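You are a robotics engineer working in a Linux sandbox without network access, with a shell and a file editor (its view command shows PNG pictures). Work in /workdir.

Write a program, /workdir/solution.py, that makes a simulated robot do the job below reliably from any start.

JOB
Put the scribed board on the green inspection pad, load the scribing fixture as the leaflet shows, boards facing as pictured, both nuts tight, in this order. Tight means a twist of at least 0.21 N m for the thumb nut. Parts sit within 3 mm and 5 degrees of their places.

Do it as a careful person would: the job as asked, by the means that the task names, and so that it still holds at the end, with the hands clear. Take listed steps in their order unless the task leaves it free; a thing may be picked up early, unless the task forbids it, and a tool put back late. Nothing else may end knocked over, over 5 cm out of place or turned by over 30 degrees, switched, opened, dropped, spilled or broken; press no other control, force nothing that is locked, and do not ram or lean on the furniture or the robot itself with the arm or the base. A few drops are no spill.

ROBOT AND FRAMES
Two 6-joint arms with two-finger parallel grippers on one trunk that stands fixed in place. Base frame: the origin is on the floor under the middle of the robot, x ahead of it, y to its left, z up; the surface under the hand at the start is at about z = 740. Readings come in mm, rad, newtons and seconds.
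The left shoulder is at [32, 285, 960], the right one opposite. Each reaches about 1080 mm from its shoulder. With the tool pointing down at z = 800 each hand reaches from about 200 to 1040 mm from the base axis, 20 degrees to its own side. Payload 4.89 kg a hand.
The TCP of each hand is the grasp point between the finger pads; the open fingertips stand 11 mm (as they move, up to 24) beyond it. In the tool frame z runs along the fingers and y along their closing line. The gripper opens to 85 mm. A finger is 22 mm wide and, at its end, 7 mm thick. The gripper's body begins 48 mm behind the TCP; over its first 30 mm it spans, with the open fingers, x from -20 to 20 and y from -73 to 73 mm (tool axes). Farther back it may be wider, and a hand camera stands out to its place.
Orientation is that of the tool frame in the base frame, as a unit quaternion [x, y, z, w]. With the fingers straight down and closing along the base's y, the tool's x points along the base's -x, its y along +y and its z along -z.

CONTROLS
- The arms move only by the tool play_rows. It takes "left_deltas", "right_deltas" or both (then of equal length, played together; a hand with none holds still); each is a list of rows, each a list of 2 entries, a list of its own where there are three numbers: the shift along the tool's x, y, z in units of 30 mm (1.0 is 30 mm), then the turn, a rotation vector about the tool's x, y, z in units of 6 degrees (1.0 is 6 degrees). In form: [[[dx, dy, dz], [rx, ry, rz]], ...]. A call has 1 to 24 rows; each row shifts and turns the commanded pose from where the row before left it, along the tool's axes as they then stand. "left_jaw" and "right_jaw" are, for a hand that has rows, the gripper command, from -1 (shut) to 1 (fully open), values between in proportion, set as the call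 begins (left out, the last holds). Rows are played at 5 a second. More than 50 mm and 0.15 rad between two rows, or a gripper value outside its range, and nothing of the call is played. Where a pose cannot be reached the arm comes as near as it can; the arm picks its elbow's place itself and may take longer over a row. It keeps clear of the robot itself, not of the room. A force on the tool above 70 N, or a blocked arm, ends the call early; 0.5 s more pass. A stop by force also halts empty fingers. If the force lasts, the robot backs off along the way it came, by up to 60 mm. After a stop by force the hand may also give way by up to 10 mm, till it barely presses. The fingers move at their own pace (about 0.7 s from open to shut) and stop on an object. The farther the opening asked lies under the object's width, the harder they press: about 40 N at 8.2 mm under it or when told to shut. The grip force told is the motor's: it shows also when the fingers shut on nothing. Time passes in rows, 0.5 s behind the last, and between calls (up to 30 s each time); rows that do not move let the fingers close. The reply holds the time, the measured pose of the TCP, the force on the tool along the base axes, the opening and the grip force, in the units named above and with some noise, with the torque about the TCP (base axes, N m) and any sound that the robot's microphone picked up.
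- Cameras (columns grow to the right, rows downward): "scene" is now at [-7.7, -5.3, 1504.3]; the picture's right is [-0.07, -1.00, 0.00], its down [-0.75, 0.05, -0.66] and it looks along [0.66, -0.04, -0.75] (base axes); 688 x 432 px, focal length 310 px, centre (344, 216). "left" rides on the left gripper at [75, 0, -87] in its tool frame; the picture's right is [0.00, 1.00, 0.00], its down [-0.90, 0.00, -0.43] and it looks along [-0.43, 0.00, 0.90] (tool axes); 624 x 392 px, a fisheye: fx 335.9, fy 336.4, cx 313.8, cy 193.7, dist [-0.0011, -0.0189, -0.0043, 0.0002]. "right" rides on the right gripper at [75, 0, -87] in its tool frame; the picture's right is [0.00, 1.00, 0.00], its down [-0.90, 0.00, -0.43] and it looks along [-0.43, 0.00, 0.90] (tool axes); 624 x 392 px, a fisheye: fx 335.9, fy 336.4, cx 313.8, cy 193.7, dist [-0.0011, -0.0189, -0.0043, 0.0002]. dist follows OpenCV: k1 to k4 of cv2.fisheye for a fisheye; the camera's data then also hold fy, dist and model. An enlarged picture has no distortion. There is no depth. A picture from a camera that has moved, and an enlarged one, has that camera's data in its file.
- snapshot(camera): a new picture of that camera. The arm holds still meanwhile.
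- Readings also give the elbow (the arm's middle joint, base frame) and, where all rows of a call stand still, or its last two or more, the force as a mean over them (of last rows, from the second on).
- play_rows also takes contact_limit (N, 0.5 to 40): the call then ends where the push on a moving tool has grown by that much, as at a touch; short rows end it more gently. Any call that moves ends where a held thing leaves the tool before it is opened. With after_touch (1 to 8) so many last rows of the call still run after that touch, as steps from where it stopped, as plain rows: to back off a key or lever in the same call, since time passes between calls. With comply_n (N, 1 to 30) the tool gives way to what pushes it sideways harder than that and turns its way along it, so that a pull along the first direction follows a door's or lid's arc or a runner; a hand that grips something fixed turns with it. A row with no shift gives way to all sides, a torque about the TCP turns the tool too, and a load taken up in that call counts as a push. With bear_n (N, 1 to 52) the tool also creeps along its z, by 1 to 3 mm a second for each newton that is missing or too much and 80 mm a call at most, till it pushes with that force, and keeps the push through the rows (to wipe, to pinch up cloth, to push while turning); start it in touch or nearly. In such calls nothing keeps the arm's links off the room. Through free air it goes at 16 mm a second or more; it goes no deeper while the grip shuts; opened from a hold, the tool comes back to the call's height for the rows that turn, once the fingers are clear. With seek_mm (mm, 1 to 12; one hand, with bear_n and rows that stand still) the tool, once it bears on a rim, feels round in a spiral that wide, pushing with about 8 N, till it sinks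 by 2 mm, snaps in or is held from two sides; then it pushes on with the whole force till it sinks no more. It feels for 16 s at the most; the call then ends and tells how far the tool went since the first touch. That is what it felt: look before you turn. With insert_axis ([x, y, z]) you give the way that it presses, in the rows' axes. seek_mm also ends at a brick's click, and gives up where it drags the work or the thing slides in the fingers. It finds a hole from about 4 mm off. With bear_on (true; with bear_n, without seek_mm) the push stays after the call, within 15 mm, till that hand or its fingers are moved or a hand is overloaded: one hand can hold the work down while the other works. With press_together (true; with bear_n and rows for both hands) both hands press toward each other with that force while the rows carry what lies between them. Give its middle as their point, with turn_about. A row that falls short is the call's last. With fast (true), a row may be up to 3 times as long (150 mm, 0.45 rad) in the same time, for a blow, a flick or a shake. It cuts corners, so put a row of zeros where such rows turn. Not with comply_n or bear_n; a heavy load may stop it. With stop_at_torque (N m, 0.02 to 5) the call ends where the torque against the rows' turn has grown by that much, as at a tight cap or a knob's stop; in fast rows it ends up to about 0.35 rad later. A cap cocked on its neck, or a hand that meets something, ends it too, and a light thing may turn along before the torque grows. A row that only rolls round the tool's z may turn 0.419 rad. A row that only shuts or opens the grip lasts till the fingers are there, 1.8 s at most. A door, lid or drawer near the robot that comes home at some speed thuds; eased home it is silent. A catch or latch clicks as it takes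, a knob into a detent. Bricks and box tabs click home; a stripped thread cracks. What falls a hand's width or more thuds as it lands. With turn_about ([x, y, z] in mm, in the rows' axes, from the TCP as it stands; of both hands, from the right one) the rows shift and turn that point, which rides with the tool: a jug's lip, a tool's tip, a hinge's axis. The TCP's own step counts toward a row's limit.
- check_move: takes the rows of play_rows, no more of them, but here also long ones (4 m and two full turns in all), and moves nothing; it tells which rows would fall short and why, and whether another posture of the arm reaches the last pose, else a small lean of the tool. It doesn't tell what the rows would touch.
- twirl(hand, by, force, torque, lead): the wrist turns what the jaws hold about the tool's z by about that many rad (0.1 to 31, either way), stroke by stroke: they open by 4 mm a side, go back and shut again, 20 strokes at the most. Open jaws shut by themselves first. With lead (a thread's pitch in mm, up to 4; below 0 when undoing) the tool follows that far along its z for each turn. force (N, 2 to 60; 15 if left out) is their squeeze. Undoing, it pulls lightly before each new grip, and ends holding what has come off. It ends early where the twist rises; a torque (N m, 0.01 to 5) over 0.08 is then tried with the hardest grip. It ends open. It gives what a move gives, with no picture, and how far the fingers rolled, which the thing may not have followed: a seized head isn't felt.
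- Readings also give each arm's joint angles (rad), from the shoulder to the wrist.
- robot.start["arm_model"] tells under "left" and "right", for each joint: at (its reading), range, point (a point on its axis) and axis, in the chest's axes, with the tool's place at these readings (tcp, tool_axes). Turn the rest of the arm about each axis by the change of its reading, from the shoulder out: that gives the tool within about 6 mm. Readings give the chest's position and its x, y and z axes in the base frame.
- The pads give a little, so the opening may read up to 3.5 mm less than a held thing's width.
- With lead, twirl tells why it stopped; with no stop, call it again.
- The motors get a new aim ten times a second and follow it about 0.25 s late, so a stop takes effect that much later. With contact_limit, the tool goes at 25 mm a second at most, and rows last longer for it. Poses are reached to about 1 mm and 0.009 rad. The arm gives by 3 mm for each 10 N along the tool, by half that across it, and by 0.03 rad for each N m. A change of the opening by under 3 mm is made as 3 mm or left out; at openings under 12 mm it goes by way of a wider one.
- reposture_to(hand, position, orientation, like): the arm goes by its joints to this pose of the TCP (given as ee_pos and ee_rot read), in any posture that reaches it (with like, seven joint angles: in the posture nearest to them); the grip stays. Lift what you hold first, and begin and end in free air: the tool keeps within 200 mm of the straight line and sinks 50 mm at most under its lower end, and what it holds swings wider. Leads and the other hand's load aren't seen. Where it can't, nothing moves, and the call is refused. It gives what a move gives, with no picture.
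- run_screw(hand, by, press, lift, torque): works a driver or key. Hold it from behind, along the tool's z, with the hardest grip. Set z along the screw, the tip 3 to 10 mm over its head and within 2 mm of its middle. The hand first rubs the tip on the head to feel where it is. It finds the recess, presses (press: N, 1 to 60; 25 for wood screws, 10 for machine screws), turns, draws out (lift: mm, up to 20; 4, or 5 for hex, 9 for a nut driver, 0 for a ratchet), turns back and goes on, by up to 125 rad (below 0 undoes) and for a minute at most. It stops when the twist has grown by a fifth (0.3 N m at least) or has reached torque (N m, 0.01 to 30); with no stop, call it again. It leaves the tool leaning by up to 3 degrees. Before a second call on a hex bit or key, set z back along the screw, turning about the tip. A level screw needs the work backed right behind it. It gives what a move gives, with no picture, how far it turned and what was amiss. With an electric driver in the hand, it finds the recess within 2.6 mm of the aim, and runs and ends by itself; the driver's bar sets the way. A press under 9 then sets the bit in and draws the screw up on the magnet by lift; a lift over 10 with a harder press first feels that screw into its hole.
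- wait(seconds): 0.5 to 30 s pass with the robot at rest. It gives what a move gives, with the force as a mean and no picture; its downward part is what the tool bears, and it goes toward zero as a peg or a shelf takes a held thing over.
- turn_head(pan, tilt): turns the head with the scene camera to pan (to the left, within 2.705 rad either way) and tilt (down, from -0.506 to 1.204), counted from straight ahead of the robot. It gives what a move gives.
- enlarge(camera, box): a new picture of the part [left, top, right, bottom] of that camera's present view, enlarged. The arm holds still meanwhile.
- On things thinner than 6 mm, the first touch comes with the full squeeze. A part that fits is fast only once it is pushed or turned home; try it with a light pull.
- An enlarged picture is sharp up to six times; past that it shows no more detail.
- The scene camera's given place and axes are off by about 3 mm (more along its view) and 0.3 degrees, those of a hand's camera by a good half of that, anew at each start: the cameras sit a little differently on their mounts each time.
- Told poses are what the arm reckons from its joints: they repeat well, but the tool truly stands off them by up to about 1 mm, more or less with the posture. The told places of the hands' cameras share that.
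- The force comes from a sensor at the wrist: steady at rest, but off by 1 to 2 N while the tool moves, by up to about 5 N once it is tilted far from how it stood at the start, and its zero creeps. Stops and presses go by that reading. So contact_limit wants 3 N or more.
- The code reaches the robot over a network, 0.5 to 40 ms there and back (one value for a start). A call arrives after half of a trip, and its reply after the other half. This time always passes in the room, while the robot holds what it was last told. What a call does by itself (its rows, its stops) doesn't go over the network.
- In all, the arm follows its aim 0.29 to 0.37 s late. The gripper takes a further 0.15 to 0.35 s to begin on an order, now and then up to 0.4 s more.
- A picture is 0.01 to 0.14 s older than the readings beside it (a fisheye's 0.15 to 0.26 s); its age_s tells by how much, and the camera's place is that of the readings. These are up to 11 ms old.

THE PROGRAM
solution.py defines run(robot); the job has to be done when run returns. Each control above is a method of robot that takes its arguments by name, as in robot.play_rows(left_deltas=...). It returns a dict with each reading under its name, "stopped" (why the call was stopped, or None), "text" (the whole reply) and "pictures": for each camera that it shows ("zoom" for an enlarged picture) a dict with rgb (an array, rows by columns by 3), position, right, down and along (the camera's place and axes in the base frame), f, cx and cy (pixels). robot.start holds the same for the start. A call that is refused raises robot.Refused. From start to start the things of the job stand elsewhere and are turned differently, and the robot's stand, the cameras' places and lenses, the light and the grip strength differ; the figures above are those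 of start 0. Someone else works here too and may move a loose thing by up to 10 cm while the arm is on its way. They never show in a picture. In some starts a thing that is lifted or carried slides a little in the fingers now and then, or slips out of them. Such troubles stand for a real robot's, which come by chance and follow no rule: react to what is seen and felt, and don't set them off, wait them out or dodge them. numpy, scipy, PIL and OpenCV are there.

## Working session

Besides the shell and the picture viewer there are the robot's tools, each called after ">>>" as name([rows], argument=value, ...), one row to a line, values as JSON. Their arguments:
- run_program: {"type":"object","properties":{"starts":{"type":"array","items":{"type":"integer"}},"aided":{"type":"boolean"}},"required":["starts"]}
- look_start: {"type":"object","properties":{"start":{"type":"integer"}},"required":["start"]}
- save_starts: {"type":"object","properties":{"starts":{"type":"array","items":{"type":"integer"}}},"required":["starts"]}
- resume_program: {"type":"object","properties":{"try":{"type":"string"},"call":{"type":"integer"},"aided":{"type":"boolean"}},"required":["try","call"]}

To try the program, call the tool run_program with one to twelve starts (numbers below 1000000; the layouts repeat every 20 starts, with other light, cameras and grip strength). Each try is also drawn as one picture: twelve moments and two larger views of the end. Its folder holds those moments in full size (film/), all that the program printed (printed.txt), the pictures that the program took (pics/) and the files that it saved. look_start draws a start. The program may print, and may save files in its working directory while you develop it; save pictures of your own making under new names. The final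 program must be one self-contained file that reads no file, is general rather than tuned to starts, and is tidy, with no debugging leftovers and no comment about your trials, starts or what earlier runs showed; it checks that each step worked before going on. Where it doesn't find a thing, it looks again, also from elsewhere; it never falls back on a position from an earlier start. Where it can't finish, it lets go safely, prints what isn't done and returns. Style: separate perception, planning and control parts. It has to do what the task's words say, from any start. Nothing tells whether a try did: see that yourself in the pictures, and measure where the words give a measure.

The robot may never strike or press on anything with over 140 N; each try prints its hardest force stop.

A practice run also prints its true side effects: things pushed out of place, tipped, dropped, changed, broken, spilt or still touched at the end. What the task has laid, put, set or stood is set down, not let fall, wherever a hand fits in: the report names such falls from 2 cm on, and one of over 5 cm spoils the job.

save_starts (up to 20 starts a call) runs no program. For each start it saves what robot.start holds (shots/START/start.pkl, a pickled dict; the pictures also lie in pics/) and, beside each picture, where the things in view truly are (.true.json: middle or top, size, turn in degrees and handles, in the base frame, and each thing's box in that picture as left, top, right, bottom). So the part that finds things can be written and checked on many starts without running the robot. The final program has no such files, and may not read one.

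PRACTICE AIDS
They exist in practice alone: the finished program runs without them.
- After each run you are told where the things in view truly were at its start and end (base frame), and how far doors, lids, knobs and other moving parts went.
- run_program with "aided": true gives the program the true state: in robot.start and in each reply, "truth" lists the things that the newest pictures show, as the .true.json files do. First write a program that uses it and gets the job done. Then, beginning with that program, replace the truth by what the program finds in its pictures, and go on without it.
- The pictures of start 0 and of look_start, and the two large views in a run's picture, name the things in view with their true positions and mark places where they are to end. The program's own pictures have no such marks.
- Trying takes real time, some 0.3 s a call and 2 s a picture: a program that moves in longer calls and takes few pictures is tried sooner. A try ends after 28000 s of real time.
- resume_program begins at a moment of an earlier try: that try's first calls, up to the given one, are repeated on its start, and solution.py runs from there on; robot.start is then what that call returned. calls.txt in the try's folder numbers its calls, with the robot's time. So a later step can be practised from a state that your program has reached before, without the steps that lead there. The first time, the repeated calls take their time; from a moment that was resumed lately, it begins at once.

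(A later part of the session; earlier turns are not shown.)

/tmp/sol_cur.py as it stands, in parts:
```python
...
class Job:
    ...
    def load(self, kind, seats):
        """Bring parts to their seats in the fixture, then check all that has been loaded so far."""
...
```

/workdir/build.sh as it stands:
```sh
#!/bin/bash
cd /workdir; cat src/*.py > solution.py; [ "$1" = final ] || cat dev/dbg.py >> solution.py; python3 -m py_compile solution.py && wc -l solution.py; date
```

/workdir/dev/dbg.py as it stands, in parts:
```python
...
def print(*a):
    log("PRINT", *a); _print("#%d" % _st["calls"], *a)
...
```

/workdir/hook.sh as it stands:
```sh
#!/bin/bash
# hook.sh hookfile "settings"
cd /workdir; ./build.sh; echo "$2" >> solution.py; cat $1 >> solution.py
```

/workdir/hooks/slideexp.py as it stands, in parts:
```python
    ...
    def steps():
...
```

>>> run_program(starts=[64,65,66,67,68,69,70,71,72,73,74,75])

```text
start 64: the program ran to its end; ended at 1169 s after 594 calls; force stops 0; side effects: none; picture: runs/052_start64/film.png
truly, at the start (base frame, mm): scribed board middle [729.0, -20.0, 765.0], turned -90.0 degrees; green inspection pad top [615.0, -20.0, 742.0], turned 90.0 degrees; small copper board middle [828.0, 320.0, 759.0], turned -88.0 degrees; small copper board middle [829.0, 256.0, 759.0], turned 88.0 degrees; small copper board middle [829.0, 192.0, 759.0], turned -93.0 degrees; small copper board middle [756.0, 319.0, 759.0], turned 93.0 degrees; small copper board middle [757.0, 255.0, 759.0], turned -89.0 degrees; small copper board middle [757.0, 191.0, 759.0], turned 87.0 degrees; window mask middle [902.0, -395.0, 755.0], turned 138.0 degrees; locating pin middle [602.0, -188.0, 766.0], turned 51.0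 degrees; locating pin middle [574.0, -224.0, 766.0], turned 51.0 degrees; thumb nut middle [808.0, 10.0, 761.0], turned -78.0 degrees; thumb nut middle [660.0, -409.0, 747.0], turned -147.0 degrees; feed plate middle [793.0, 255.0, 749.0], turned -90.0 degrees; pin holder middle [557.0, -245.0, 748.0], turned -129.0 degrees; leaflet middle [986.0, 39.0, 873.0], turned -88.0 degrees
truly, at the end (base frame, mm): scribed board middle [614.0, -20.0, 743.0], turned -90.0 degrees; green inspection pad top [615.0, -20.0, 742.0], turned 90.0 degrees; small copper board middle [729.0, 44.0, 765.0], turned -90.0 degrees; small copper board middle [729.0, -20.0, 765.0], turned -90.0 degrees; small copper board middle [729.0, -84.0, 765.0], turned -90.0 degrees; small copper board middle [801.0, 44.0, 765.0], turned -90.0 degrees; small copper board middle [801.0, -20.0, 765.0], turned -90.0 degrees; small copper board middle [801.0, -84.0, 765.0], turned -90.0 degrees; window mask middle [765.0, -19.0, 780.0], turned -90.0 degrees; locating pin middle [817.0, -133.0, 776.0], turned 52.0 degrees; locating pin middle [713.0, 93.0, 776.0], turned 51.0 degrees; thumb nut middle [765.0, 93.0, 779.0], turned 179.0 degrees; thumb nut middle [765.0, -133.0, 779.0], turned 123.0 degrees; pin holder middle [557.0, -245.0, 748.0], turned -129.0 degrees
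Trying again: the window mask is not held as it should be

start 65: the program ran to its end; ended at 1095 s after 556 calls; force stops 0; side effects: none; picture: runs/052_start65/film.png
truly, at the start (base frame, mm): scribed board middle [629.0, -20.0, 765.0], turned -90.0 degrees; green inspection pad top [515.0, -20.0, 742.0], turned 90.0 degrees; small copper board middle [619.0, 363.0, 759.0], turned -87.0 degrees; small copper board middle [620.0, 299.0, 759.0], turned 89.0 degrees; small copper board middle [620.0, 235.0, 759.0], turned -92.0 degrees; small copper board middle [547.0, 363.0, 759.0], turned 94.0 degrees; small copper board middle [548.0, 299.0, 759.0], turned -88.0 degrees; small copper board middle [548.0, 235.0, 759.0], turned 88.0 degrees; window mask middle [759.0, -395.0, 755.0], turned -43.0 degrees; locating pin middle [524.0, -175.0, 766.0], turned 91.0 degrees; locating pin middle [525.0, -220.0, 766.0], turned 91.0 degrees; thumb nut middle [645.0, -141.0, 761.0], turned 116.0 degrees; thumb nut middle [460.0, -211.0, 747.0], turned -58.0 degrees; feed plate middle [584.0, 299.0, 749.0], turned -89.0 degrees; pin holder middle [525.0, -247.0, 748.0], turned -89.0 degrees; leaflet middle [897.0, -23.0, 873.0], turned -89.0 degrees
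truly, at the end (base frame, mm): scribed board middle [514.0, -21.0, 743.0], turned -90.0 degrees; green inspection pad top [515.0, -20.0, 742.0], turned 90.0 degrees; small copper board middle [701.0, 44.0, 765.0], turned -90.0 degrees; small copper board middle [701.0, -20.0, 765.0], turned -90.0 degrees; small copper board middle [701.0, -84.0, 765.0], turned -90.0 degrees; small copper board middle [629.0, 44.0, 765.0], turned -90.0 degrees; small copper board middle [629.0, -20.0, 765.0], turned -90.0 degrees; small copper board middle [629.0, -84.0, 765.0], turned -90.0 degrees; window mask middle [665.0, -20.0, 780.0], turned -90.0 degrees; locating pin middle [717.0, -133.0, 776.0], turned 91.0 degrees; locating pin middle [613.0, 93.0, 776.0], turned 91.0 degrees; thumb nut middle [665.0, 93.0, 779.0], turned -133.0 degrees; thumb nut middle [665.0, -133.0, 779.0], turned -140.0 degrees; feed plate middle [584.0, 299.0, 749.0], turned -89.0 degrees; pin holder middle [525.0, -247.0, 748.0], turned -89.0 degrees

start 66: the program ran to its end; ended at 1142 s after 534 calls; force stops 0; side effects: none; picture: runs/052_start66/film.png
truly, at the start (base frame, mm): scribed board middle [679.0, 30.0, 765.0], turned -90.0 degrees; green inspection pad top [565.0, 30.0, 742.0], turned 90.0 degrees; small copper board middle [648.0, 327.0, 759.0], turned -112.0 degrees; small copper board middle [622.0, 268.0, 759.0], turned 64.0 degrees; small copper board middle [596.0, 209.0, 759.0], turned -117.0 degrees; small copper board middle [582.0, 356.0, 759.0], turned 69.0 degrees; small copper board middle [556.0, 297.0, 759.0], turned -113.0 degrees; small copper board middle [530.0, 238.0, 759.0], turned 63.0 degrees; window mask middle [821.0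, -336.0, 755.0], turned 59.0 degrees; locating pin middle [591.0, -163.0, 766.0], turned 94.0 degrees; locating pin middle [594.0, -208.0, 766.0], turned 94.0 degrees; thumb nut middle [533.0, -117.0, 747.0], turned -136.0 degrees; thumb nut middle [518.0, -229.0, 747.0], turned -21.0 degrees; pin holder middle [596.0, -235.0, 748.0], turned -86.0 degrees; feed plate middle [589.0, 283.0, 749.0], turned -114.0 degrees
truly, at the end (base frame, mm): scribed board middle [565.0, 30.0, 743.0], turned -91.0 degrees; green inspection pad top [565.0, 30.0, 742.0], turned 90.0 degrees; small copper board middle [679.0, 31.0, 765.0], turned -90.0 degrees; small copper board middle [679.0, -34.0, 765.0], turned -90.0 degrees; small copper board middle [751.0, -34.0, 765.0], turned -90.0 degrees; small copper board middle [679.0, 94.0, 765.0], turned -90.0 degrees; small copper board middle [751.0, 94.0, 765.0], turned -90.0 degrees; small copper board middle [751.0, 30.0, 765.0], turned -90.0 degrees; window mask middle [715.0, 30.0, 780.0], turned 90.0 degrees; locating pin middle [767.0, -83.0, 776.0], turned 94.0 degrees; locating pin middle [663.0, 143.0, 776.0], turned 101.0 degrees; thumb nut middle [715.0, 143.0, 779.0], turned 120.0 degrees; thumb nut middle [715.0, -83.0, 779.0], turned -108.0 degrees; feed plate middle [589.0, 283.0, 749.0], turned -114.0 degrees; pin holder middle [596.0, -235.0, 748.0], turned -86.0 degrees

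start 67: the program ran to its end; ended at 1099 s after 566 calls; force stops 0; side effects: none; picture: runs/052_start67/film.png
truly, at the start (base frame, mm): scribed board middle [679.0, 80.0, 765.0], turned -90.0 degrees; green inspection pad top [565.0, 80.0, 742.0], turned 90.0 degrees; small copper board middle [621.0, 441.0, 759.0], turned -62.0 degrees; small copper board middle [649.0, 384.0, 759.0], turned 114.0 degrees; small copper board middle [677.0, 326.0, 759.0], turned -67.0 degrees; small copper board middle [556.0, 410.0, 759.0], turned 119.0 degrees; small copper board middle [584.0, 352.0, 759.0], turned -63.0 degrees; small copper board middle [612.0, 295.0, 759.0], turned 113.0 degrees; window mask middle [805.0, -306.0, 755.0], turned 90.0 degrees; locating pin middle [522.0, -81.0, 766.0], turned 75.0 degrees; locating pin middle [511.0, -125.0, 766.0], turned 75.0 degrees; thumb nut middle [694.0, -78.0, 747.0], turned -117.0 degrees; thumb nut middle [673.0, -297.0, 747.0], turned -16.0 degrees; pin holder middle [504.0, -151.0, 748.0], turned -105.0 degrees; feed plate middle [617.0, 368.0, 749.0], turned -64.0 degrees
truly, at the end (base frame, mm): scribed board middle [565.0, 79.0, 743.0], turned -90.0 degrees; green inspection pad top [565.0, 80.0, 742.0], turned 90.0 degrees; small copper board middle [679.0, 144.0, 765.0], turned -90.0 degrees; small copper board middle [679.0, 80.0, 765.0], turned -90.0 degrees; small copper board middle [679.0, 16.0, 765.0], turned -90.0 degrees; small copper board middle [751.0, 144.0, 765.0], turned -90.0 degrees; small copper board middle [751.0, 80.0, 765.0], turned -90.0 degrees; small copper board middle [751.0, 16.0, 765.0], turned -90.0 degrees; window mask middle [715.0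, 81.0, 780.0], turned -90.0 degrees; locating pin middle [767.0, -33.0, 776.0], turned 76.0 degrees; locating pin middle [663.0, 193.0, 776.0], turned 75.0 degrees; thumb nut middle [715.0, 193.0, 779.0], turned 37.0 degrees; thumb nut middle [715.0, -33.0, 779.0], turned -100.0 degrees; feed plate middle [617.0, 368.0, 749.0], turned -64.0 degrees
Trying again: the right hand did not arrive: stopped in row 6 (right hand): the held thing left the tool; the commanded pose is now the measured one

start 68: the program ran to its end; ended at 1188 s after 591 calls; force stops 0; side effects: none; picture: runs/052_start68/film.png
truly, at the start (base frame, mm): scribed board middle [629.0, -20.0, 765.0], turned -90.0 degrees; green inspection pad top [515.0, -20.0, 742.0], turned 90.0 degrees; small copper board middle [657.0, 376.0, 759.0], turned -67.0 degrees; small copper board middle [680.0, 316.0, 759.0], turned 109.0 degrees; small copper board middle [703.0, 257.0, 759.0], turned -72.0 degrees; small copper board middle [590.0, 350.0, 759.0], turned 114.0 degrees; small copper board middle [613.0, 290.0, 759.0], turned -68.0 degrees; small copper board middle [636.0, 231.0, 759.0], turned 108.0 degrees; window mask middle [744.0, -348.0, 755.0], turned 150.0 degrees; locating pin middle [515.0, -239.0, 766.0], turned 91.0 degrees; locating pin middle [515.0, -284.0, 766.0], turned 91.0 degrees; thumb nut middle [645.0, -125.0, 761.0], turned -6.0 degrees; thumb nut middle [451.0, -330.0, 747.0], turned -94.0 degrees; feed plate middle [647.0, 303.0, 749.0], turned -69.0 degrees; pin holder middle [516.0, -311.0, 748.0], turned -89.0 degrees; leaflet middle [878.0, 40.0, 873.0], turned -88.0 degrees
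truly, at the end (base frame, mm): scribed board middle [514.0, -20.0, 743.0], turned -90.0 degrees; green inspection pad top [515.0, -20.0, 742.0], turned 90.0 degrees; small copper board middle [629.0, 44.0, 765.0], turned -90.0 degrees; small copper board middle [629.0, -20.0, 765.0], turned -90.0 degrees; small copper board middle [629.0, -84.0, 765.0], turned -90.0 degrees; small copper board middle [701.0, 44.0, 765.0], turned -90.0 degrees; small copper board middle [701.0, -20.0, 765.0], turned -90.0 degrees; small copper board middle [701.0, -84.0, 765.0], turned -90.0 degrees; window mask middle [665.0, -20.0, 780.0], turned 90.0 degrees; locating pin middle [717.0, -133.0, 776.0], turned 91.0 degrees; locating pin middle [613.0, 93.0, 776.0], turned 90.0 degrees; thumb nut middle [665.0, 93.0, 779.0], turned -35.0 degrees; thumb nut middle [665.0, -133.0, 779.0], turned -176.0 degrees; pin holder middle [516.0, -311.0, 748.0], turned -90.0 degrees; feed plate middle [647.0, 303.0, 749.0], turned -69.0 degrees
Trying again: the thumb nut is no longer where it was

start 69: the program ran to its end; ended at 1093 s after 550 calls; force stops 0; side effects: none; picture: runs/052_start69/film.png
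truly, at the start (base frame, mm): scribed board middle [629.0, -20.0, 765.0], turned -90.0 degrees; green inspection pad top [515.0, -20.0, 742.0], turned 90.0 degrees; small copper board middle [649.0, 409.0, 759.0], turned -60.0 degrees; small copper board middle [680.0, 352.0, 759.0], turned 116.0 degrees; small copper board middle [710.0, 296.0, 759.0], turned -65.0 degrees; small copper board middle [586.0, 375.0, 759.0], turned 121.0 degrees; small copper board middle [616.0, 318.0, 759.0], turned -61.0 degrees; small copper board middle [647.0, 262.0, 759.0], turned 115.0 degrees; window mask middle [743.0, -424.0, 755.0], turned -102.0 degrees; locating pin middle [583.0, -239.0, 766.0], turned 81.0 degrees; locating pin middle [577.0, -283.0, 766.0], turned 81.0 degrees; thumb nut middle [501.0, -361.0, 747.0], turned 173.0 degrees; thumb nut middle [482.0, -113.0, 747.0], turned -172.0 degrees; pin holder middle [573.0, -310.0, 748.0], turned -99.0 degrees; feed plate middle [648.0, 335.0, 749.0], turned -62.0 degrees; leaflet middle [879.0, -13.0, 873.0], turned -88.0 degrees
truly, at the end (base frame, mm): scribed board middle [516.0, -20.0, 743.0], turned -89.0 degrees; green inspection pad top [515.0, -20.0, 742.0], turned 90.0 degrees; small copper board middle [629.0, 44.0, 765.0], turned -90.0 degrees; small copper board middle [629.0, -20.0, 765.0], turned -90.0 degrees; small copper board middle [629.0, -84.0, 765.0], turned -90.0 degrees; small copper board middle [701.0, 44.0, 765.0], turned -90.0 degrees; small copper board middle [701.0, -20.0, 765.0], turned -90.0 degrees; small copper board middle [701.0, -84.0, 765.0], turned -90.0 degrees; window mask middle [664.0, -21.0, 780.0], turned 90.0 degrees; locating pin middle [717.0, -133.0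, 776.0], turned 79.0 degrees; locating pin middle [613.0, 93.0, 776.0], turned 79.0 degrees; thumb nut middle [665.0, -133.0, 779.0], turned 92.0 degrees; thumb nut middle [665.0, 93.0, 779.0], turned 79.0 degrees; pin holder middle [573.0, -310.0, 748.0], turned -99.0 degrees; feed plate middle [648.0, 335.0, 749.0], turned -62.0 degrees

start 70: the program ran to its end; ended at 1109 s after 537 calls; force stops 0; side effects: none; picture: runs/052_start70/film.png
truly, at the start (base frame, mm): scribed board middle [679.0, 30.0, 765.0], turned -90.0 degrees; green inspection pad top [565.0, 30.0, 742.0], turned 90.0 degrees; small copper board middle [722.0, 425.0, 759.0], turned -118.0 degrees; small copper board middle [690.0, 370.0, 759.0], turned 58.0 degrees; small copper board middle [658.0, 315.0, 759.0], turned -123.0 degrees; small copper board middle [660.0, 461.0, 759.0], turned 63.0 degrees; small copper board middle [628.0, 406.0, 759.0], turned -119.0 degrees; small copper board middle [595.0, 351.0, 759.0], turned 57.0 degrees; window mask middle [810.0, -341.0, 755.0], turned 51.0 degrees; locating pin middle [482.0, -154.0, 766.0], turned 93.0 degrees; locating pin middle [484.0, -198.0, 766.0], turned 93.0 degrees; thumb nut middle [554.0, -222.0, 747.0], turned 100.0 degrees; thumb nut middle [520.0, -154.0, 747.0], turned 130.0 degrees; pin holder middle [486.0, -225.0, 748.0], turned -87.0 degrees; feed plate middle [659.0, 388.0, 749.0], turned -120.0 degrees
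truly, at the end (base frame, mm): scribed board middle [565.0, 30.0, 743.0], turned -90.0 degrees; green inspection pad top [565.0, 30.0, 742.0], turned 90.0 degrees; small copper board middle [751.0, 94.0, 765.0], turned -90.0 degrees; small copper board middle [679.0, -34.0, 765.0], turned -90.0 degrees; small copper board middle [751.0, -34.0, 765.0], turned -90.0 degrees; small copper board middle [679.0, 94.0, 765.0], turned -90.0 degrees; small copper board middle [679.0, 30.0, 765.0], turned -90.0 degrees; small copper board middle [751.0, 30.0, 765.0], turned -90.0 degrees; window mask middle [715.0, 30.0, 780.0], turned 90.0 degrees; locating pin middle [767.0, -83.0, 776.0], turned 93.0 degrees; locating pin middle [663.0, 143.0, 776.0], turned 93.0 degrees; thumb nut middle [715.0, 143.0, 779.0], turned 0.0 degrees; thumb nut middle [715.0, -83.0, 779.0], turned 50.0 degrees; pin holder middle [486.0, -225.0, 748.0], turned -87.0 degrees; feed plate middle [659.0, 388.0, 749.0], turned -120.0 degrees
Trying again: the thumb nut is no longer where it was

start 71: the program ran to its end; ended at 1112 s after 545 calls; force stops 0; side effects: none; picture: runs/052_start71/film.png
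truly, at the start (base frame, mm): scribed board middle [729.0, -20.0, 765.0], turned -90.0 degrees; green inspection pad top [615.0, -20.0, 742.0], turned 90.0 degrees; small copper board middle [778.0, 362.0, 759.0], turned -77.0 degrees; small copper board middle [790.0, 299.0, 759.0], turned 99.0 degrees; small copper board middle [803.0, 237.0, 759.0], turned -82.0 degrees; small copper board middle [708.0, 348.0, 759.0], turned 104.0 degrees; small copper board middle [720.0, 286.0, 759.0], turned -78.0 degrees; small copper board middle [732.0, 223.0, 759.0], turned 98.0 degrees; window mask middle [846.0, -409.0, 755.0], turned -76.0 degrees; locating pin middle [645.0, -198.0, 766.0], turned 90.0 degrees; locating pin middle [645.0, -243.0, 766.0], turned 90.0 degrees; thumb nut middle [588.0, -183.0, 747.0], turned -4.0 degrees; thumb nut middle [637.0, -395.0, 747.0], turned -110.0 degrees; feed plate middle [755.0, 292.0, 749.0], turned -79.0 degrees; pin holder middle [645.0, -270.0, 748.0], turned -90.0 degrees
truly, at the end (base frame, mm): scribed board middle [614.0, -20.0, 743.0], turned -89.0 degrees; green inspection pad top [615.0, -20.0, 742.0], turned 90.0 degrees; small copper board middle [729.0, 44.0, 765.0], turned -90.0 degrees; small copper board middle [729.0, -20.0, 765.0], turned -90.0 degrees; small copper board middle [729.0, -84.0, 765.0], turned -90.0 degrees; small copper board middle [801.0, 44.0, 765.0], turned -90.0 degrees; small copper board middle [801.0, -20.0, 765.0], turned -90.0 degrees; small copper board middle [801.0, -84.0, 765.0], turned -90.0 degrees; window mask middle [765.0, -19.0, 780.0], turned -90.0 degrees; locating pin middle [817.0, -133.0, 776.0], turned 90.0 degrees; locating pin middle [713.0, 93.0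, 776.0], turned 108.0 degrees; thumb nut middle [765.0, 93.0, 779.0], turned -105.0 degrees; thumb nut middle [765.0, -133.0, 779.0], turned -48.0 degrees; pin holder middle [645.0, -270.0, 748.0], turned -90.0 degrees

start 72: the program ran to its end; ended at 1139 s after 571 calls; force stops 0; side effects: none; picture: runs/052_start72/film.png
truly, at the start (base frame, mm): scribed board middle [679.0, -20.0, 765.0], turned -90.0 degrees; green inspection pad top [565.0, -20.0, 742.0], turned 90.0 degrees; small copper board middle [658.0, 363.0, 759.0], turned -75.0 degrees; small copper board middle [672.0, 300.0, 759.0], turned 101.0 degrees; small copper board middle [686.0, 238.0, 759.0], turned -80.0 degrees; small copper board middle [588.0, 347.0, 759.0], turned 106.0 degrees; small copper board middle [602.0, 284.0, 759.0], turned -76.0 degrees; small copper board middle [616.0, 222.0, 759.0], turned 100.0 degrees; window mask middle [743.0, -407.0, 755.0], turned -98.0 degrees; locating pin middle [613.0, -246.0, 766.0], turned 89.0 degrees; locating pin middle [612.0, -291.0, 766.0], turned 89.0 degrees; thumb nut middle [786.0, -208.0, 747.0], turned -135.0 degrees; thumb nut middle [516.0, -186.0, 747.0], turned -144.0 degrees; pin holder middle [611.0, -318.0, 748.0], turned -91.0 degrees; feed plate middle [637.0, 292.0, 749.0], turned -77.0 degrees
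truly, at the end (base frame, mm): scribed board middle [565.0, -21.0, 743.0], turned -90.0 degrees; green inspection pad top [565.0, -20.0, 742.0], turned 90.0 degrees; small copper board middle [751.0, 44.0, 765.0], turned -90.0 degrees; small copper board middle [751.0, -20.0, 765.0], turned -90.0 degrees; small copper board middle [751.0, -84.0, 765.0], turned -90.0 degrees; small copper board middle [679.0, 44.0, 765.0], turned -90.0 degrees; small copper board middle [679.0, -20.0, 765.0], turned -90.0 degrees; small copper board middle [679.0, -84.0, 765.0], turned -90.0 degrees; window mask middle [715.0, -20.0, 780.0], turned -90.0 degrees; locating pin middle [767.0, -133.0, 776.0], turned 89.0 degrees; locating pin middle [663.0, 93.0, 776.0], turned 89.0 degrees; thumb nut middle [715.0, 93.0, 779.0], turned 95.0 degrees; thumb nut middle [715.0, -133.0, 779.0], turned -39.0 degrees; pin holder middle [611.0, -318.0, 748.0], turned -91.0 degrees; feed plate middle [637.0, 292.0, 749.0], turned -77.0 degrees
Trying again: the right hand did not arrive: stopped in row 4 (right hand): the held thing left the tool; the commanded pose is now the measured one

start 73: the program ran to its end; ended at 1321 s after 671 calls; force stops 0; side effects: none; picture: runs/052_start73/film.png
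truly, at the start (base frame, mm): scribed board middle [679.0, 30.0, 765.0], turned -90.0 degrees; green inspection pad top [565.0, 30.0, 742.0], turned 90.0 degrees; small copper board middle [689.0, 389.0, 759.0], turned -69.0 degrees; small copper board middle [710.0, 328.0, 759.0], turned 107.0 degrees; small copper board middle [730.0, 267.0, 759.0], turned -74.0 degrees; small copper board middle [621.0, 366.0, 759.0], turned 112.0 degrees; small copper board middle [641.0, 305.0, 759.0], turned -70.0 degrees; small copper board middle [662.0, 245.0, 759.0], turned 106.0 degrees; window mask middle [816.0, -341.0, 755.0], turned -174.0 degrees; locating pin middle [528.0, -167.0, 766.0], turned 72.0 degrees; locating pin middle [514.0, -210.0, 766.0], turned 72.0 degrees; thumb nut middle [669.0, -132.0, 747.0], turned 172.0 degrees; thumb nut middle [438.0, -255.0, 747.0], turned -148.0 degrees; pin holder middle [506.0, -236.0, 748.0], turned -108.0 degrees; feed plate middle [676.0, 317.0, 749.0], turned -71.0 degrees
truly, at the end (base frame, mm): scribed board middle [565.0, 29.0, 743.0], turned -90.0 degrees; green inspection pad top [565.0, 30.0, 742.0], turned 90.0 degrees; small copper board middle [679.0, 94.0, 765.0], turned -90.0 degrees; small copper board middle [679.0, 30.0, 765.0], turned -90.0 degrees; small copper board middle [679.0, -34.0, 765.0], turned -90.0 degrees; small copper board middle [751.0, 94.0, 765.0], turned -90.0 degrees; small copper board middle [751.0, 30.0, 765.0], turned -90.0 degrees; small copper board middle [751.0, -34.0, 765.0], turned -90.0 degrees; window mask middle [715.0, 29.0, 780.0], turned 90.0 degrees; locating pin middle [767.0, -83.0, 776.0], turned 73.0 degrees; locating pin middle [663.0, 143.0, 776.0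], turned 75.0 degrees; thumb nut middle [715.0, 143.0, 779.0], turned 145.0 degrees; thumb nut middle [715.0, -83.0, 779.0], turned 15.0 degrees; pin holder middle [506.0, -236.0, 748.0], turned -108.0 degrees; feed plate middle [676.0, 317.0, 749.0], turned -71.0 degrees
Trying again: the scribed board does not go into its place

start 74: the program ran to its end; ended at 1164 s after 583 calls; force stops 0; side effects: none; picture: runs/052_start74/film.png
truly, at the start (base frame, mm): scribed board middle [629.0, -20.0, 765.0], turned -90.0 degrees; green inspection pad top [515.0, -20.0, 742.0], turned 90.0 degrees; small copper board middle [682.0, 390.0, 759.0], turned -76.0 degrees; small copper board middle [695.0, 327.0, 759.0], turned 100.0 degrees; small copper board middle [708.0, 265.0, 759.0], turned -81.0 degrees; small copper board middle [612.0, 375.0, 759.0], turned 105.0 degrees; small copper board middle [625.0, 313.0, 759.0], turned -77.0 degrees; small copper board middle [638.0, 250.0, 759.0], turned 99.0 degrees; window mask middle [755.0, -405.0, 755.0], turned 135.0 degrees; locating pin middle [462.0, -133.0, 766.0], turned 86.0 degrees; locating pin middle [459.0, -178.0, 766.0], turned 86.0 degrees; thumb nut middle [456.0, -351.0, 747.0], turned 75.0 degrees; thumb nut middle [692.0, -157.0, 761.0], turned 44.0 degrees; feed plate middle [660.0, 320.0, 749.0], turned -78.0 degrees; pin holder middle [457.0, -205.0, 748.0], turned -94.0 degrees; leaflet middle [880.0, 24.0, 873.0], turned -93.0 degrees
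truly, at the end (base frame, mm): scribed board middle [515.0, -20.0, 743.0], turned -90.0 degrees; green inspection pad top [515.0, -20.0, 742.0], turned 90.0 degrees; small copper board middle [629.0, 44.0, 765.0], turned -90.0 degrees; small copper board middle [629.0, -20.0, 765.0], turned -90.0 degrees; small copper board middle [629.0, -84.0, 765.0], turned -90.0 degrees; small copper board middle [701.0, 44.0, 765.0], turned -90.0 degrees; small copper board middle [701.0, -20.0, 765.0], turned -90.0 degrees; small copper board middle [701.0, -84.0, 765.0], turned -90.0 degrees; window mask middle [665.0, -19.0, 780.0], turned -90.0 degrees; locating pin middle [717.0, -133.0, 776.0], turned 85.0 degrees; locating pin middle [613.0, 93.0, 776.0], turned 85.0 degrees; thumb nut middle [665.0, -133.0, 779.0], turned -9.0 degrees; thumb nut middle [665.0, 93.0, 779.0], turned -70.0 degrees; pin holder middle [457.0, -205.0, 748.0], turned -94.0 degrees; feed plate middle [660.0, 320.0, 749.0], turned -78.0 degrees
Trying again: the thumb nut is no longer where it was

start 75: the program ran to its end; ended at 1108 s after 572 calls; force stops 0; side effects: none; picture: runs/052_start75/film.png
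truly, at the start (base frame, mm): scribed board middle [629.0, -20.0, 765.0], turned -90.0 degrees; green inspection pad top [515.0, -20.0, 742.0], turned 90.0 degrees; small copper board middle [639.0, 375.0, 759.0], turned -85.0 degrees; small copper board middle [642.0, 311.0, 759.0], turned 91.0 degrees; small copper board middle [645.0, 248.0, 759.0], turned -90.0 degrees; small copper board middle [567.0, 372.0, 759.0], turned 96.0 degrees; small copper board middle [570.0, 308.0, 759.0], turned -86.0 degrees; small copper board middle [573.0, 244.0, 759.0], turned 90.0 degrees; window mask middle [761.0, -376.0, 755.0], turned -98.0 degrees; locating pin middle [562.0, -221.0, 766.0], turned 84.0 degrees; locating pin middle [558.0, -266.0, 766.0], turned 84.0 degrees; thumb nut middle [490.0, -242.0, 747.0], turned -59.0 degrees; thumb nut middle [585.0, -372.0, 747.0], turned -86.0 degrees; feed plate middle [606.0, 310.0, 749.0], turned -87.0 degrees; leaflet middle [887.0, 13.0, 873.0], turned -88.0 degrees; pin holder middle [555.0, -293.0, 748.0], turned -96.0 degrees
truly, at the end (base frame, mm): scribed board middle [516.0, -20.0, 743.0], turned -90.0 degrees; green inspection pad top [515.0, -20.0, 742.0], turned 90.0 degrees; small copper board middle [701.0, 44.0, 765.0], turned -90.0 degrees; small copper board middle [701.0, -20.0, 765.0], turned -90.0 degrees; small copper board middle [701.0, -84.0, 765.0], turned -90.0 degrees; small copper board middle [629.0, 44.0, 765.0], turned -90.0 degrees; small copper board middle [629.0, -20.0, 765.0], turned -90.0 degrees; small copper board middle [629.0, -84.0, 765.0], turned -90.0 degrees; window mask middle [665.0, -21.0, 780.0], turned -90.0 degrees; locating pin middle [717.0, -133.0, 776.0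], turned 84.0 degrees; locating pin middle [613.0, 93.0, 776.0], turned 84.0 degrees; thumb nut middle [665.0, 93.0, 779.0], turned -167.0 degrees; thumb nut middle [665.0, -133.0, 779.0], turned -160.0 degrees; pin holder middle [555.0, -293.0, 748.0], turned -96.0 degrees; feed plate middle [606.0, 310.0, 749.0], turned -87.0 degrees
```

```bash
cd /workdir && ls runs/052_start73 runs/052_start73/film; sed -n 68,135p runs/052_start73/calls.txt | cut -c1-160 | tr '\n' ';'; echo; ls runs/052_start73/pics | grep png | sed -n 20,60p | tr '\n' ' '; cat dev/tile.py dev/mont.py | head -40
```

```text
runs/052_start73:
calls.txt
film
film.png
pics
printed.txt
solution.py

runs/052_start73/film:
00_0s.png
01_31s.png
02_71s.png
03_113s.png
04_185s.png
05_269s.png
06_415s.png
07_578s.png
08_796s.png
09_962s.png
10_1148s.png
11_1321s.png
68 99.0 s play_rows;69 99.0 s enlarge;70 100.3 s play_rows;71 100.3 s enlarge;72 106.7 s play_rows;73 107.7 s wait;74 109.4 s play_rows;75 109.4 s enlarge;76 110.5 s play_rows;77 111.6 s play_rows;78 113.5 s play_rows;79 116.0 s play_rows;80 117.3 s play_rows;81 118.3 s wait;82 120.0 s play_rows;83 120.0 s enlarge;84 122.8 s play_rows;85 122.8 s enlarge;86 123.9 s play_rows;87 125.0 s play_rows;88 126.1 s play_rows;89 127.2 s play_rows;90 128.9 s play_rows;91 129.9 s wait;92 129.9 s enlarge;93 132.0 s play_rows;94 133.0 s wait;95 133.0 s enlarge;96 135.2 s play_rows;97 136.2 s wait;98 136.2 s enlarge;99 153.1 s play_rows;100 154.1 s wait;101 154.1 s enlarge;102 155.4 s play_rows;103 155.4 s enlarge;104 156.6 s play_rows;105 157.7 s play_rows;106 158.8 s play_rows;107 160.4 s play_rows;108 161.4 s wait;109 161.4 s enlarge;110 163.5 s play_rows;111 164.5 s wait;112 164.5 s enlarge;113 166.6 s play_rows;114 167.7 s wait;115 167.7 s enlarge;116 184.6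 s play_rows;117 185.6 s wait;118 185.6 s enlarge;119 187.1 s play_rows;120 187.1 s enlarge;121 188.3 s play_rows;122 189.4 s play_rows;123 190.5 s play_rows;124 191.6 s play_rows;125 193.3 s play_rows;126 194.3 s wait;127 194.3 s enlarge;128 196.4 s play_rows;129 197.4 s wait;130 197.4 s enlarge;131 199.5 s play_rows;132 200.5 s wait;133 200.5 s enlarge;134 217.5 s play_rows;135 218.5 s wait;
064_zoom.png 066_zoom.png 068_zoom.png 070_zoom.png 077_zoom.png 079_zoom.png 081_zoom.png 084_zoom.png 086_zoom.png 091_zoom.png 101_zoom.png 103_zoom.png 111_zoom.png 114_zoom.png 118_zoom.png 122_zoom.png 124_zoom.png 131_zoom.png 134_zoom.png 137_zoom.png 141_zoom.png 143_zoom.png 150_zoom.png 154_zoom.png 157_zoom.png 161_zoom.png 174_zoom.png 178_zoom.png 181_zoom.png 185_zoom.png 193_zoom.png 195_zoom.png 201_zoom.png 206_zoom.png 210_zoom.png 212_zoom.png 214_zoom.png 217_zoom.png 219_zoom.png 223_zoom.png 231_zoom.png import sys, cv2, numpy as np
# usage: tile.py out cols size files...
out=sys.argv[1]; cols=int(sys.argv[2]); sz=int(sys.argv[3]); ims=[]
for f in sys.argv[4:]:
    im=cv2.imread(f); k=sz/im.shape[1]; im=cv2.resize(im,None,fx=k,fy=k,interpolation=cv2.INTER_AREA if k<1 else cv2.INTER_CUBIC)
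    cv2.putText(im,f.split('/')[-1][:-4],(5,16),0,0.5,(0,255,255),1); ims.append(im)
H=max(i.shape[0] for i in ims); W=max(i.shape[1] for i in ims)
ims=[cv2.copyMakeBorder(i,0,H-i.shape[0],0,W-i.shape[1],0) for i in ims]
while len(ims)%cols: ims.append(ims[0]*0)
cv2.imwrite(out,np.vstack([np.hstack(ims[i:i+cols]) for i in range(0,len(ims),cols)]))
import pickle, numpy as np, cv2, json
for g in range(0,20,4):
    ims=[]
    for s in range(g,g+4):
        d=pickle.load(open(f'shots/{s}/start.pkl','rb'))
        im=d['pictures']['scene']['rgb'].copy()
        cv2.putText(im,str(s),(10,30),0,1,(255,0,0),2)
        ims.append(im)
    cv2.imwrite(f'out/m{g}.png',np.vstack([np.hstack(ims[:2]),np.hstack(ims[2:])])[...,::-1])
for s in range(20):
    d=pickle.load(open(f'shots/{s}/start.pkl','rb'))
    T={}
    for c in ('scene','left','right'):
        for t in json.load(open(f'shots/{s}/pics/000_{c}.true.json'))['things']:
            T[(t['name'],tuple(t.get('centre',t.get('top'))))]=t
    print(s, d['left_ee_pos'], d['right_ee_pos'], d['head pan, tilt'], d['chest position'])
    print('   ', '; '.join(f"{k[0].split()[-1] if k[0]!='scribed board' else 'scribed'} {[int(x) for x in k[1]]} {int(t['yaw'])}" for k,t in T.items() if k[0]!='small copper board'))
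    print('    boards', [int(t['yaw']) for k,t in T.items() if k[0]=='small copper board'], set((k[0],tuple(t['size'])) for k,t in T.items()) if s<2 else '')
```

View /workdir/runs/052_start73/film.png

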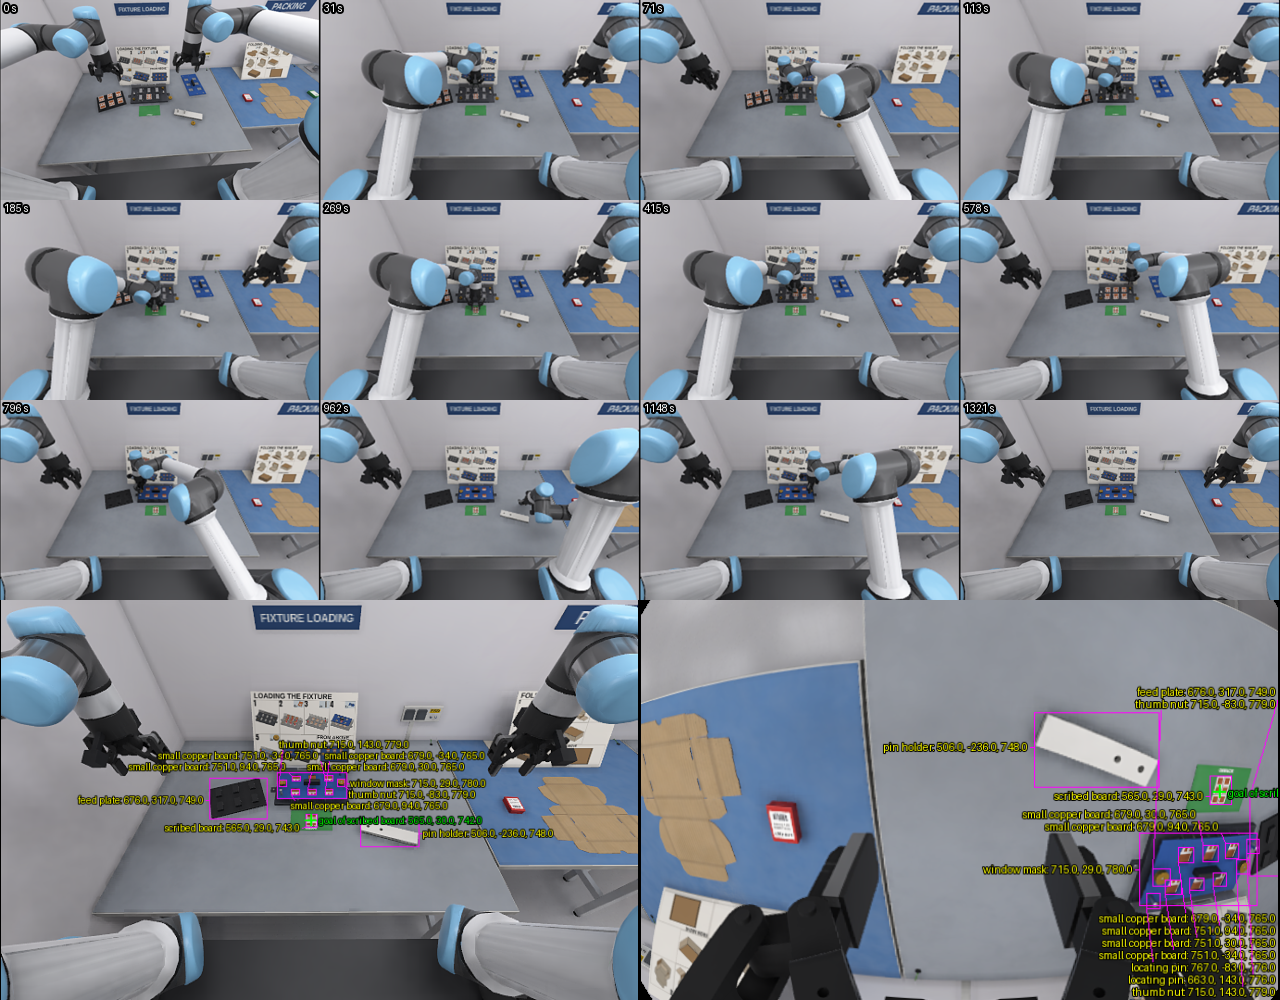

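```bash
cd /workdir && R=runs/052_start73/pics; python3 dev/tile.py out/t.jpg 4 320 $R/086_zoom.png $R/091_zoom.png $R/101_zoom.png $R/103_zoom.png $R/111_zoom.png $R/114_zoom.png $R/118_zoom.png $R/122_zoom.png $R/131_zoom.png $R/134_zoom.png $R/141_zoom.png $R/161_zoom.png; for n in 086 091 101 103 111 114 118 122 124 131 134 137 141 143 150 154 157 161 174 178 181 185; do python3 -c "
import json;d=json.load(open('$R/${n}_zoom.json'));print('$n',d['position'],d.get('age_s'))"; done; sed -n 136,175p runs/052_start73/calls.txt | tr '\n' ';'
```

```text
086 [594.4, -10.2, 997.0] 0.251
091 [606.2, 31.4, 881.9] 0.245
101 [605.1, 31.1, 883.2] 0.232
103 [491.6, 31.0, 862.0] 0.247
111 [490.7, 32.2, 852.5] 0.23
114 [490.7, 31.9, 852.4] 0.249
118 [490.7, 31.9, 852.4] 0.236
122 [490.5, 32.6, 852.1] 0.249
124 [491.0, 32.1, 860.2] 0.252
131 [492.4, 32.5, 852.8] 0.226
134 [492.1, 32.1, 852.5] 0.246
137 [492.1, 32.1, 852.5] 0.222
141 [494.1, 31.7, 852.3] 0.236
143 [491.0, 31.6, 859.9] 0.229
150 [491.1, 32.7, 852.3] 0.251
154 [490.9, 32.1, 852.3] 0.238
157 [490.9, 32.1, 852.3] 0.237
161 [490.7, 33.1, 852.3] 0.251
174 [490.6, 29.2, 890.2] 0.232
178 [450.0, 169.6, 997.5] 0.225
181 [450.3, 249.8, 997.2] 0.25
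185 [503.0, 211.3, 888.5] 0.221
136 218.5 s enlarge;137 219.5 s wait;138 223.1 s play_rows;139 224.1 s wait;140 225.2 s play_rows;141 226.2 s wait;142 227.3 s play_rows;143 229.1 s play_rows;144 230.4 s play_rows;145 231.4 s wait;146 233.1 s play_rows;147 235.8 s play_rows;148 235.8 s enlarge;149 237.3 s play_rows;150 238.3 s wait;151 240.4 s play_rows;152 240.4 s enlarge;153 241.7 s play_rows;154 241.8 s enlarge;155 246.3 s play_rows;156 247.3 s wait;157 249.4 s play_rows;158 249.4 s enlarge;159 250.5 s play_rows;160 252.2 s play_rows;161 254.5 s play_rows;162 256.5 s play_rows;163 257.5 s wait;164 259.2 s play_rows;165 259.2 s enlarge;166 262.6 s play_rows;167 262.6 s enlarge;168 263.7 s play_rows;169 264.8 s play_rows;170 267.9 s play_rows;171 268.9 s wait;172 268.9 s enlarge;173 270.2 s play_rows;174 271.2 s wait;175 272.9 s play_rows;
```

View /workdir/out/t.jpg

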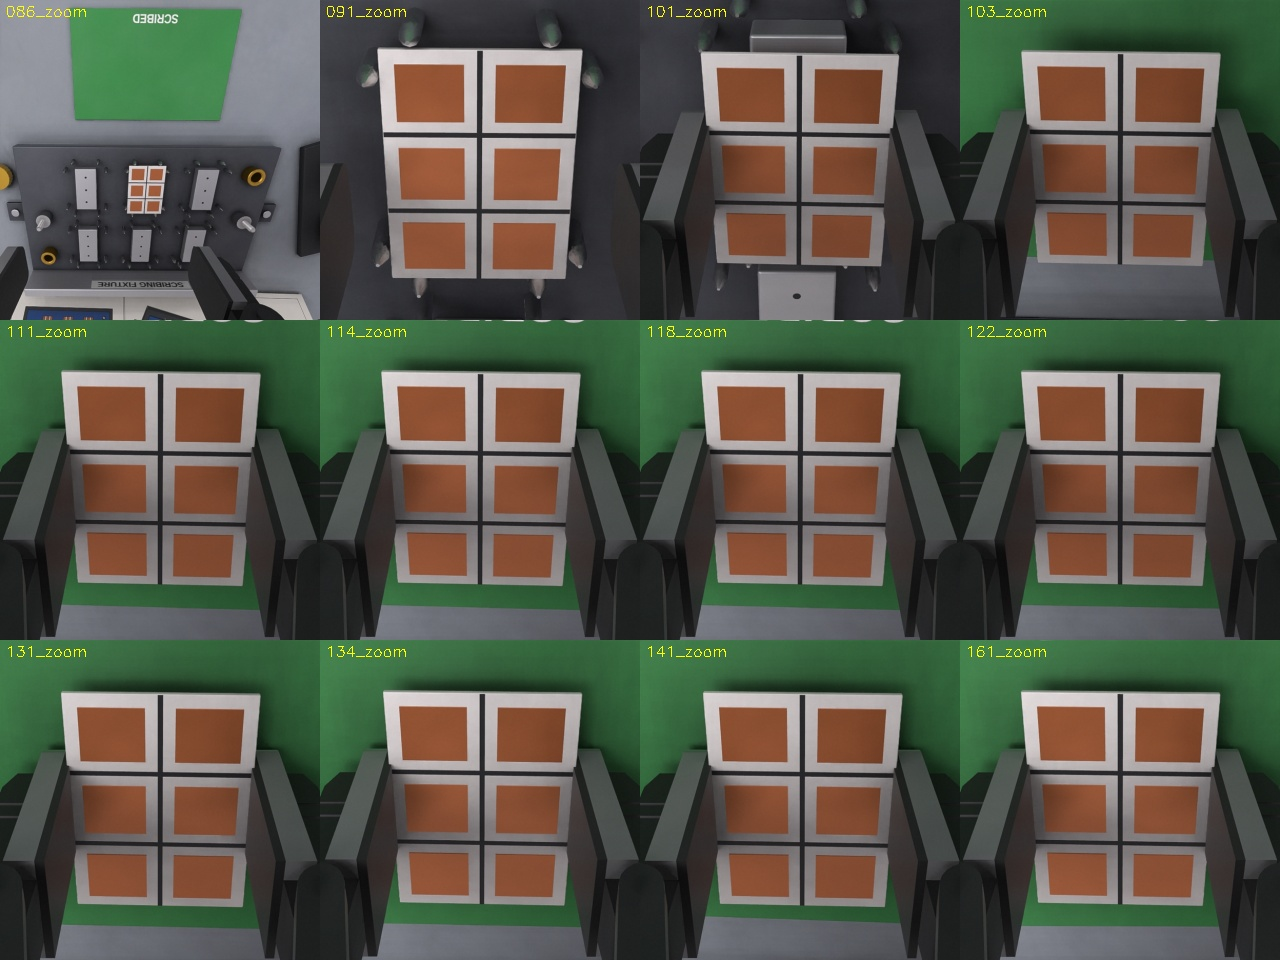

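```bash
cd /workdir && cat > dev/t_s73.py <<'EOF'
import json,glob,sys
for run in sorted(glob.glob('/workdir/runs/052_start*')):
    out=[]
    for j in sorted(glob.glob(run+'/pics/*_zoom.json'),key=lambda s:int(s.split('/')[-1][:-10])):
        n=int(j.split('/')[-1][:-10]); d=json.load(open(j))
        if 80<n<135: out.append("%d:%.0f,%.1f"%(n,d['position'][0],d['position'][2]))
    print(run[-2:],' '.join(out[:12]))
EOF
python3 dev/t_s73.py; grep -h "grasp scribed" -A6 runs/049_start6/log.txt | cut -c1-240 | head -12; cat runs/052_start73/pics/091_zoom.json
```

```text
64 82:734,893.1 102:662,997.8 104:662,997.5 110:528,995.7 112:528,995.3 114:538,889.0 117:643,995.3 119:643,995.4 124:651,886.0 132:654,887.2 134:540,865.6
65 97:562,997.8 99:562,997.8 106:430,996.2 108:430,996.1 110:438,889.1 112:540,996.0 114:540,995.9 119:553,886.6 129:553,887.2 131:439,866.1
66 82:487,890.8 84:589,996.8 86:589,996.3 91:601,887.2 99:602,887.1 102:488,864.9 106:488,851.6 111:488,881.6 115:480,997.0 118:480,996.4 120:489,889.7 122:532,996.8
67 81:491,890.4 83:592,997.3 85:592,997.4 90:604,887.4 100:604,886.5 102:491,864.0 108:491,852.5 112:490,882.3 117:480,996.7 119:480,996.7 121:489,890.3 124:525,996.4
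68 85:560,998.2 88:560,998.4 90:530,953.6 92:480,952.9 95:531,952.9 100:599,894.0 120:560,998.6 122:560,998.9 129:430,997.1 131:430,996.8 133:440,890.4
69 82:439,891.5 85:549,997.7 87:549,998.0 92:552,888.9 102:554,888.1 104:442,865.6 109:442,852.6 113:441,882.3 118:430,997.1 120:430,997.1 122:440,890.6 125:542,997.1
70 81:490,889.1 84:590,995.5 86:589,996.0 91:605,886.0 99:604,888.4 102:490,867.0 107:490,853.3 112:490,883.2 117:480,996.6 119:479,996.5 121:489,889.6 123:566,997.2
71 81:539,889.8 84:641,996.9 86:641,996.6 91:653,886.9 99:653,886.6 102:539,864.6 106:538,851.5 111:538,881.2 115:530,997.1 118:530,997.3 120:539,890.4 122:647,996.9
72 84:478,997.7 86:478,997.8 88:489,891.6 90:601,998.3 93:601,998.5 98:604,888.3 105:603,888.4 107:488,867.3 115:490,852.1 120:489,882.1 124:479,996.7 127:479,997.0
73 81:490,890.2 84:594,996.7 86:594,997.0 91:606,881.9 101:605,883.2 103:492,862.0 111:491,852.5 114:491,852.4 118:491,852.4 122:490,852.1 124:491,860.2 131:492,852.8
74 99:560,996.8 101:560,997.3 107:430,995.5 109:430,994.8 112:440,889.1 114:552,996.0 116:552,995.4 121:554,884.8 129:554,886.7 131:439,865.3
75 81:438,891.3 83:546,997.0 86:546,997.8 91:553,887.8 102:554,886.6 104:441,864.4 109:441,851.3 113:441,880.6 118:429,996.9 120:430,997.0 122:439,890.0 124:565,998.6
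#71 97s grasp scribed board [679.26 29.93 765.31|0.0 0.0 0.0] -> [679.26 29.93 781.96|0.0 0.0 0.0] dz 16.65 [38.0, 50.0, 0.0] ov -0.0 cpu 0.05
#75 108s measure board [679.23 30.13 765.76|-0.0 -0.2 0.0] rel [-0.03 0.20 0.45|-0.0 -0.2 -0.0] [1.0] tool [-1.97 0.78 -34.04|0.2 -0.2 -0.3] open 49.9
#78 112s feel False [-0.13 -0.23  0.59] [ 1.2 -1.3 -0.4]
#82 116s measure board [679.04 29.95 783.58|0.7 -0.1 -0.1] rel [0.11 -0.17 0.53|0.7 -0.1 -0.1] [1.0] tool [0.24 -0.01 -16.82|0.4 -0.1 0.0] open 38.0
#84 119s measure board [564.98 29.50 761.79|0.1 0.2 -0.1] rel [-0.05 0.04 -0.09|0.2 -0.0 -0.0] [1.0] tool [0.19 0.03 -16.91|0.6 -0.2 0.0] open 38.0
#86 122s feel True [ 0.06 -0.47  6.14] [ 0.3 -0.9  0.3]
#88 123s measure board [564.95 29.28 748.24|0.2 0.2 -0.1] rel [-0.24 0.18 0.05|0.1 0.0 0.0] [1.0] tool [-0.05 0.21 -16.86|0.7 -0.2 0.0] open 38.0
{"position": [606.2, 31.4, 881.9], "right": [-0.0046, 1.0, -0.0004], "down": [0.9041, 0.0044, 0.4274], "along": [0.4274, 0.0017, -0.9041], "f": 1304.1, "cx": 317.4, "cy": 177.0, "age_s": 0.245}
```

```bash
cd /workdir && cat > hooks/first.py <<'EOF'
def _HOOK(job):
    job.steps = job.steps[:3]
EOF
./hook.sh hooks/first.py ""; sed -n 1,67p runs/052_start73/calls.txt | tr '\n' ';'
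```

```text
2185 solution.py
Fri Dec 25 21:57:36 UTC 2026
1 2.1 s play_rows;2 4.4 s play_rows;3 5.5 s turn_head;4 5.5 s snapshot;5 5.5 s enlarge;6 5.5 s enlarge;7 5.6 s enlarge;8 10.2 s play_rows;9 11.2 s wait;10 14.9 s play_rows;11 14.9 s enlarge;12 17.8 s play_rows;13 17.8 s enlarge;14 22.5 s play_rows;15 22.5 s enlarge;16 25.4 s play_rows;17 25.4 s enlarge;18 27.2 s play_rows;19 27.2 s enlarge;20 28.7 s play_rows;21 28.7 s enlarge;22 31.0 s play_rows;23 32.0 s wait;24 33.7 s play_rows;25 37.2 s play_rows;26 38.2 s wait;27 39.3 s play_rows;28 40.3 s play_rows;29 41.3 s wait;30 44.8 s play_rows;31 48.7 s play_rows;32 48.7 s enlarge;33 51.6 s play_rows;34 51.6 s enlarge;35 56.4 s play_rows;36 56.4 s enlarge;37 59.3 s play_rows;38 59.3 s enlarge;39 61.0 s play_rows;40 61.0 s enlarge;41 62.5 s play_rows;42 62.5 s enlarge;43 65.0 s play_rows;44 66.0 s wait;45 67.7 s play_rows;46 71.0 s play_rows;47 72.0 s wait;48 73.1 s play_rows;49 74.9 s play_rows;50 75.9 s wait;51 77.8 s play_rows;52 77.8 s enlarge;53 79.2 s play_rows;54 79.2 s enlarge;55 81.0 s play_rows;56 81.0 s enlarge;57 82.4 s play_rows;58 82.4 s enlarge;59 85.9 s play_rows;60 86.9 s wait;61 90.8 s play_rows;62 93.7 s play_rows;63 93.7 s enlarge;64 95.0 s play_rows;65 95.0 s enlarge;66 96.8 s play_rows;67 96.8 s enlarge;
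```

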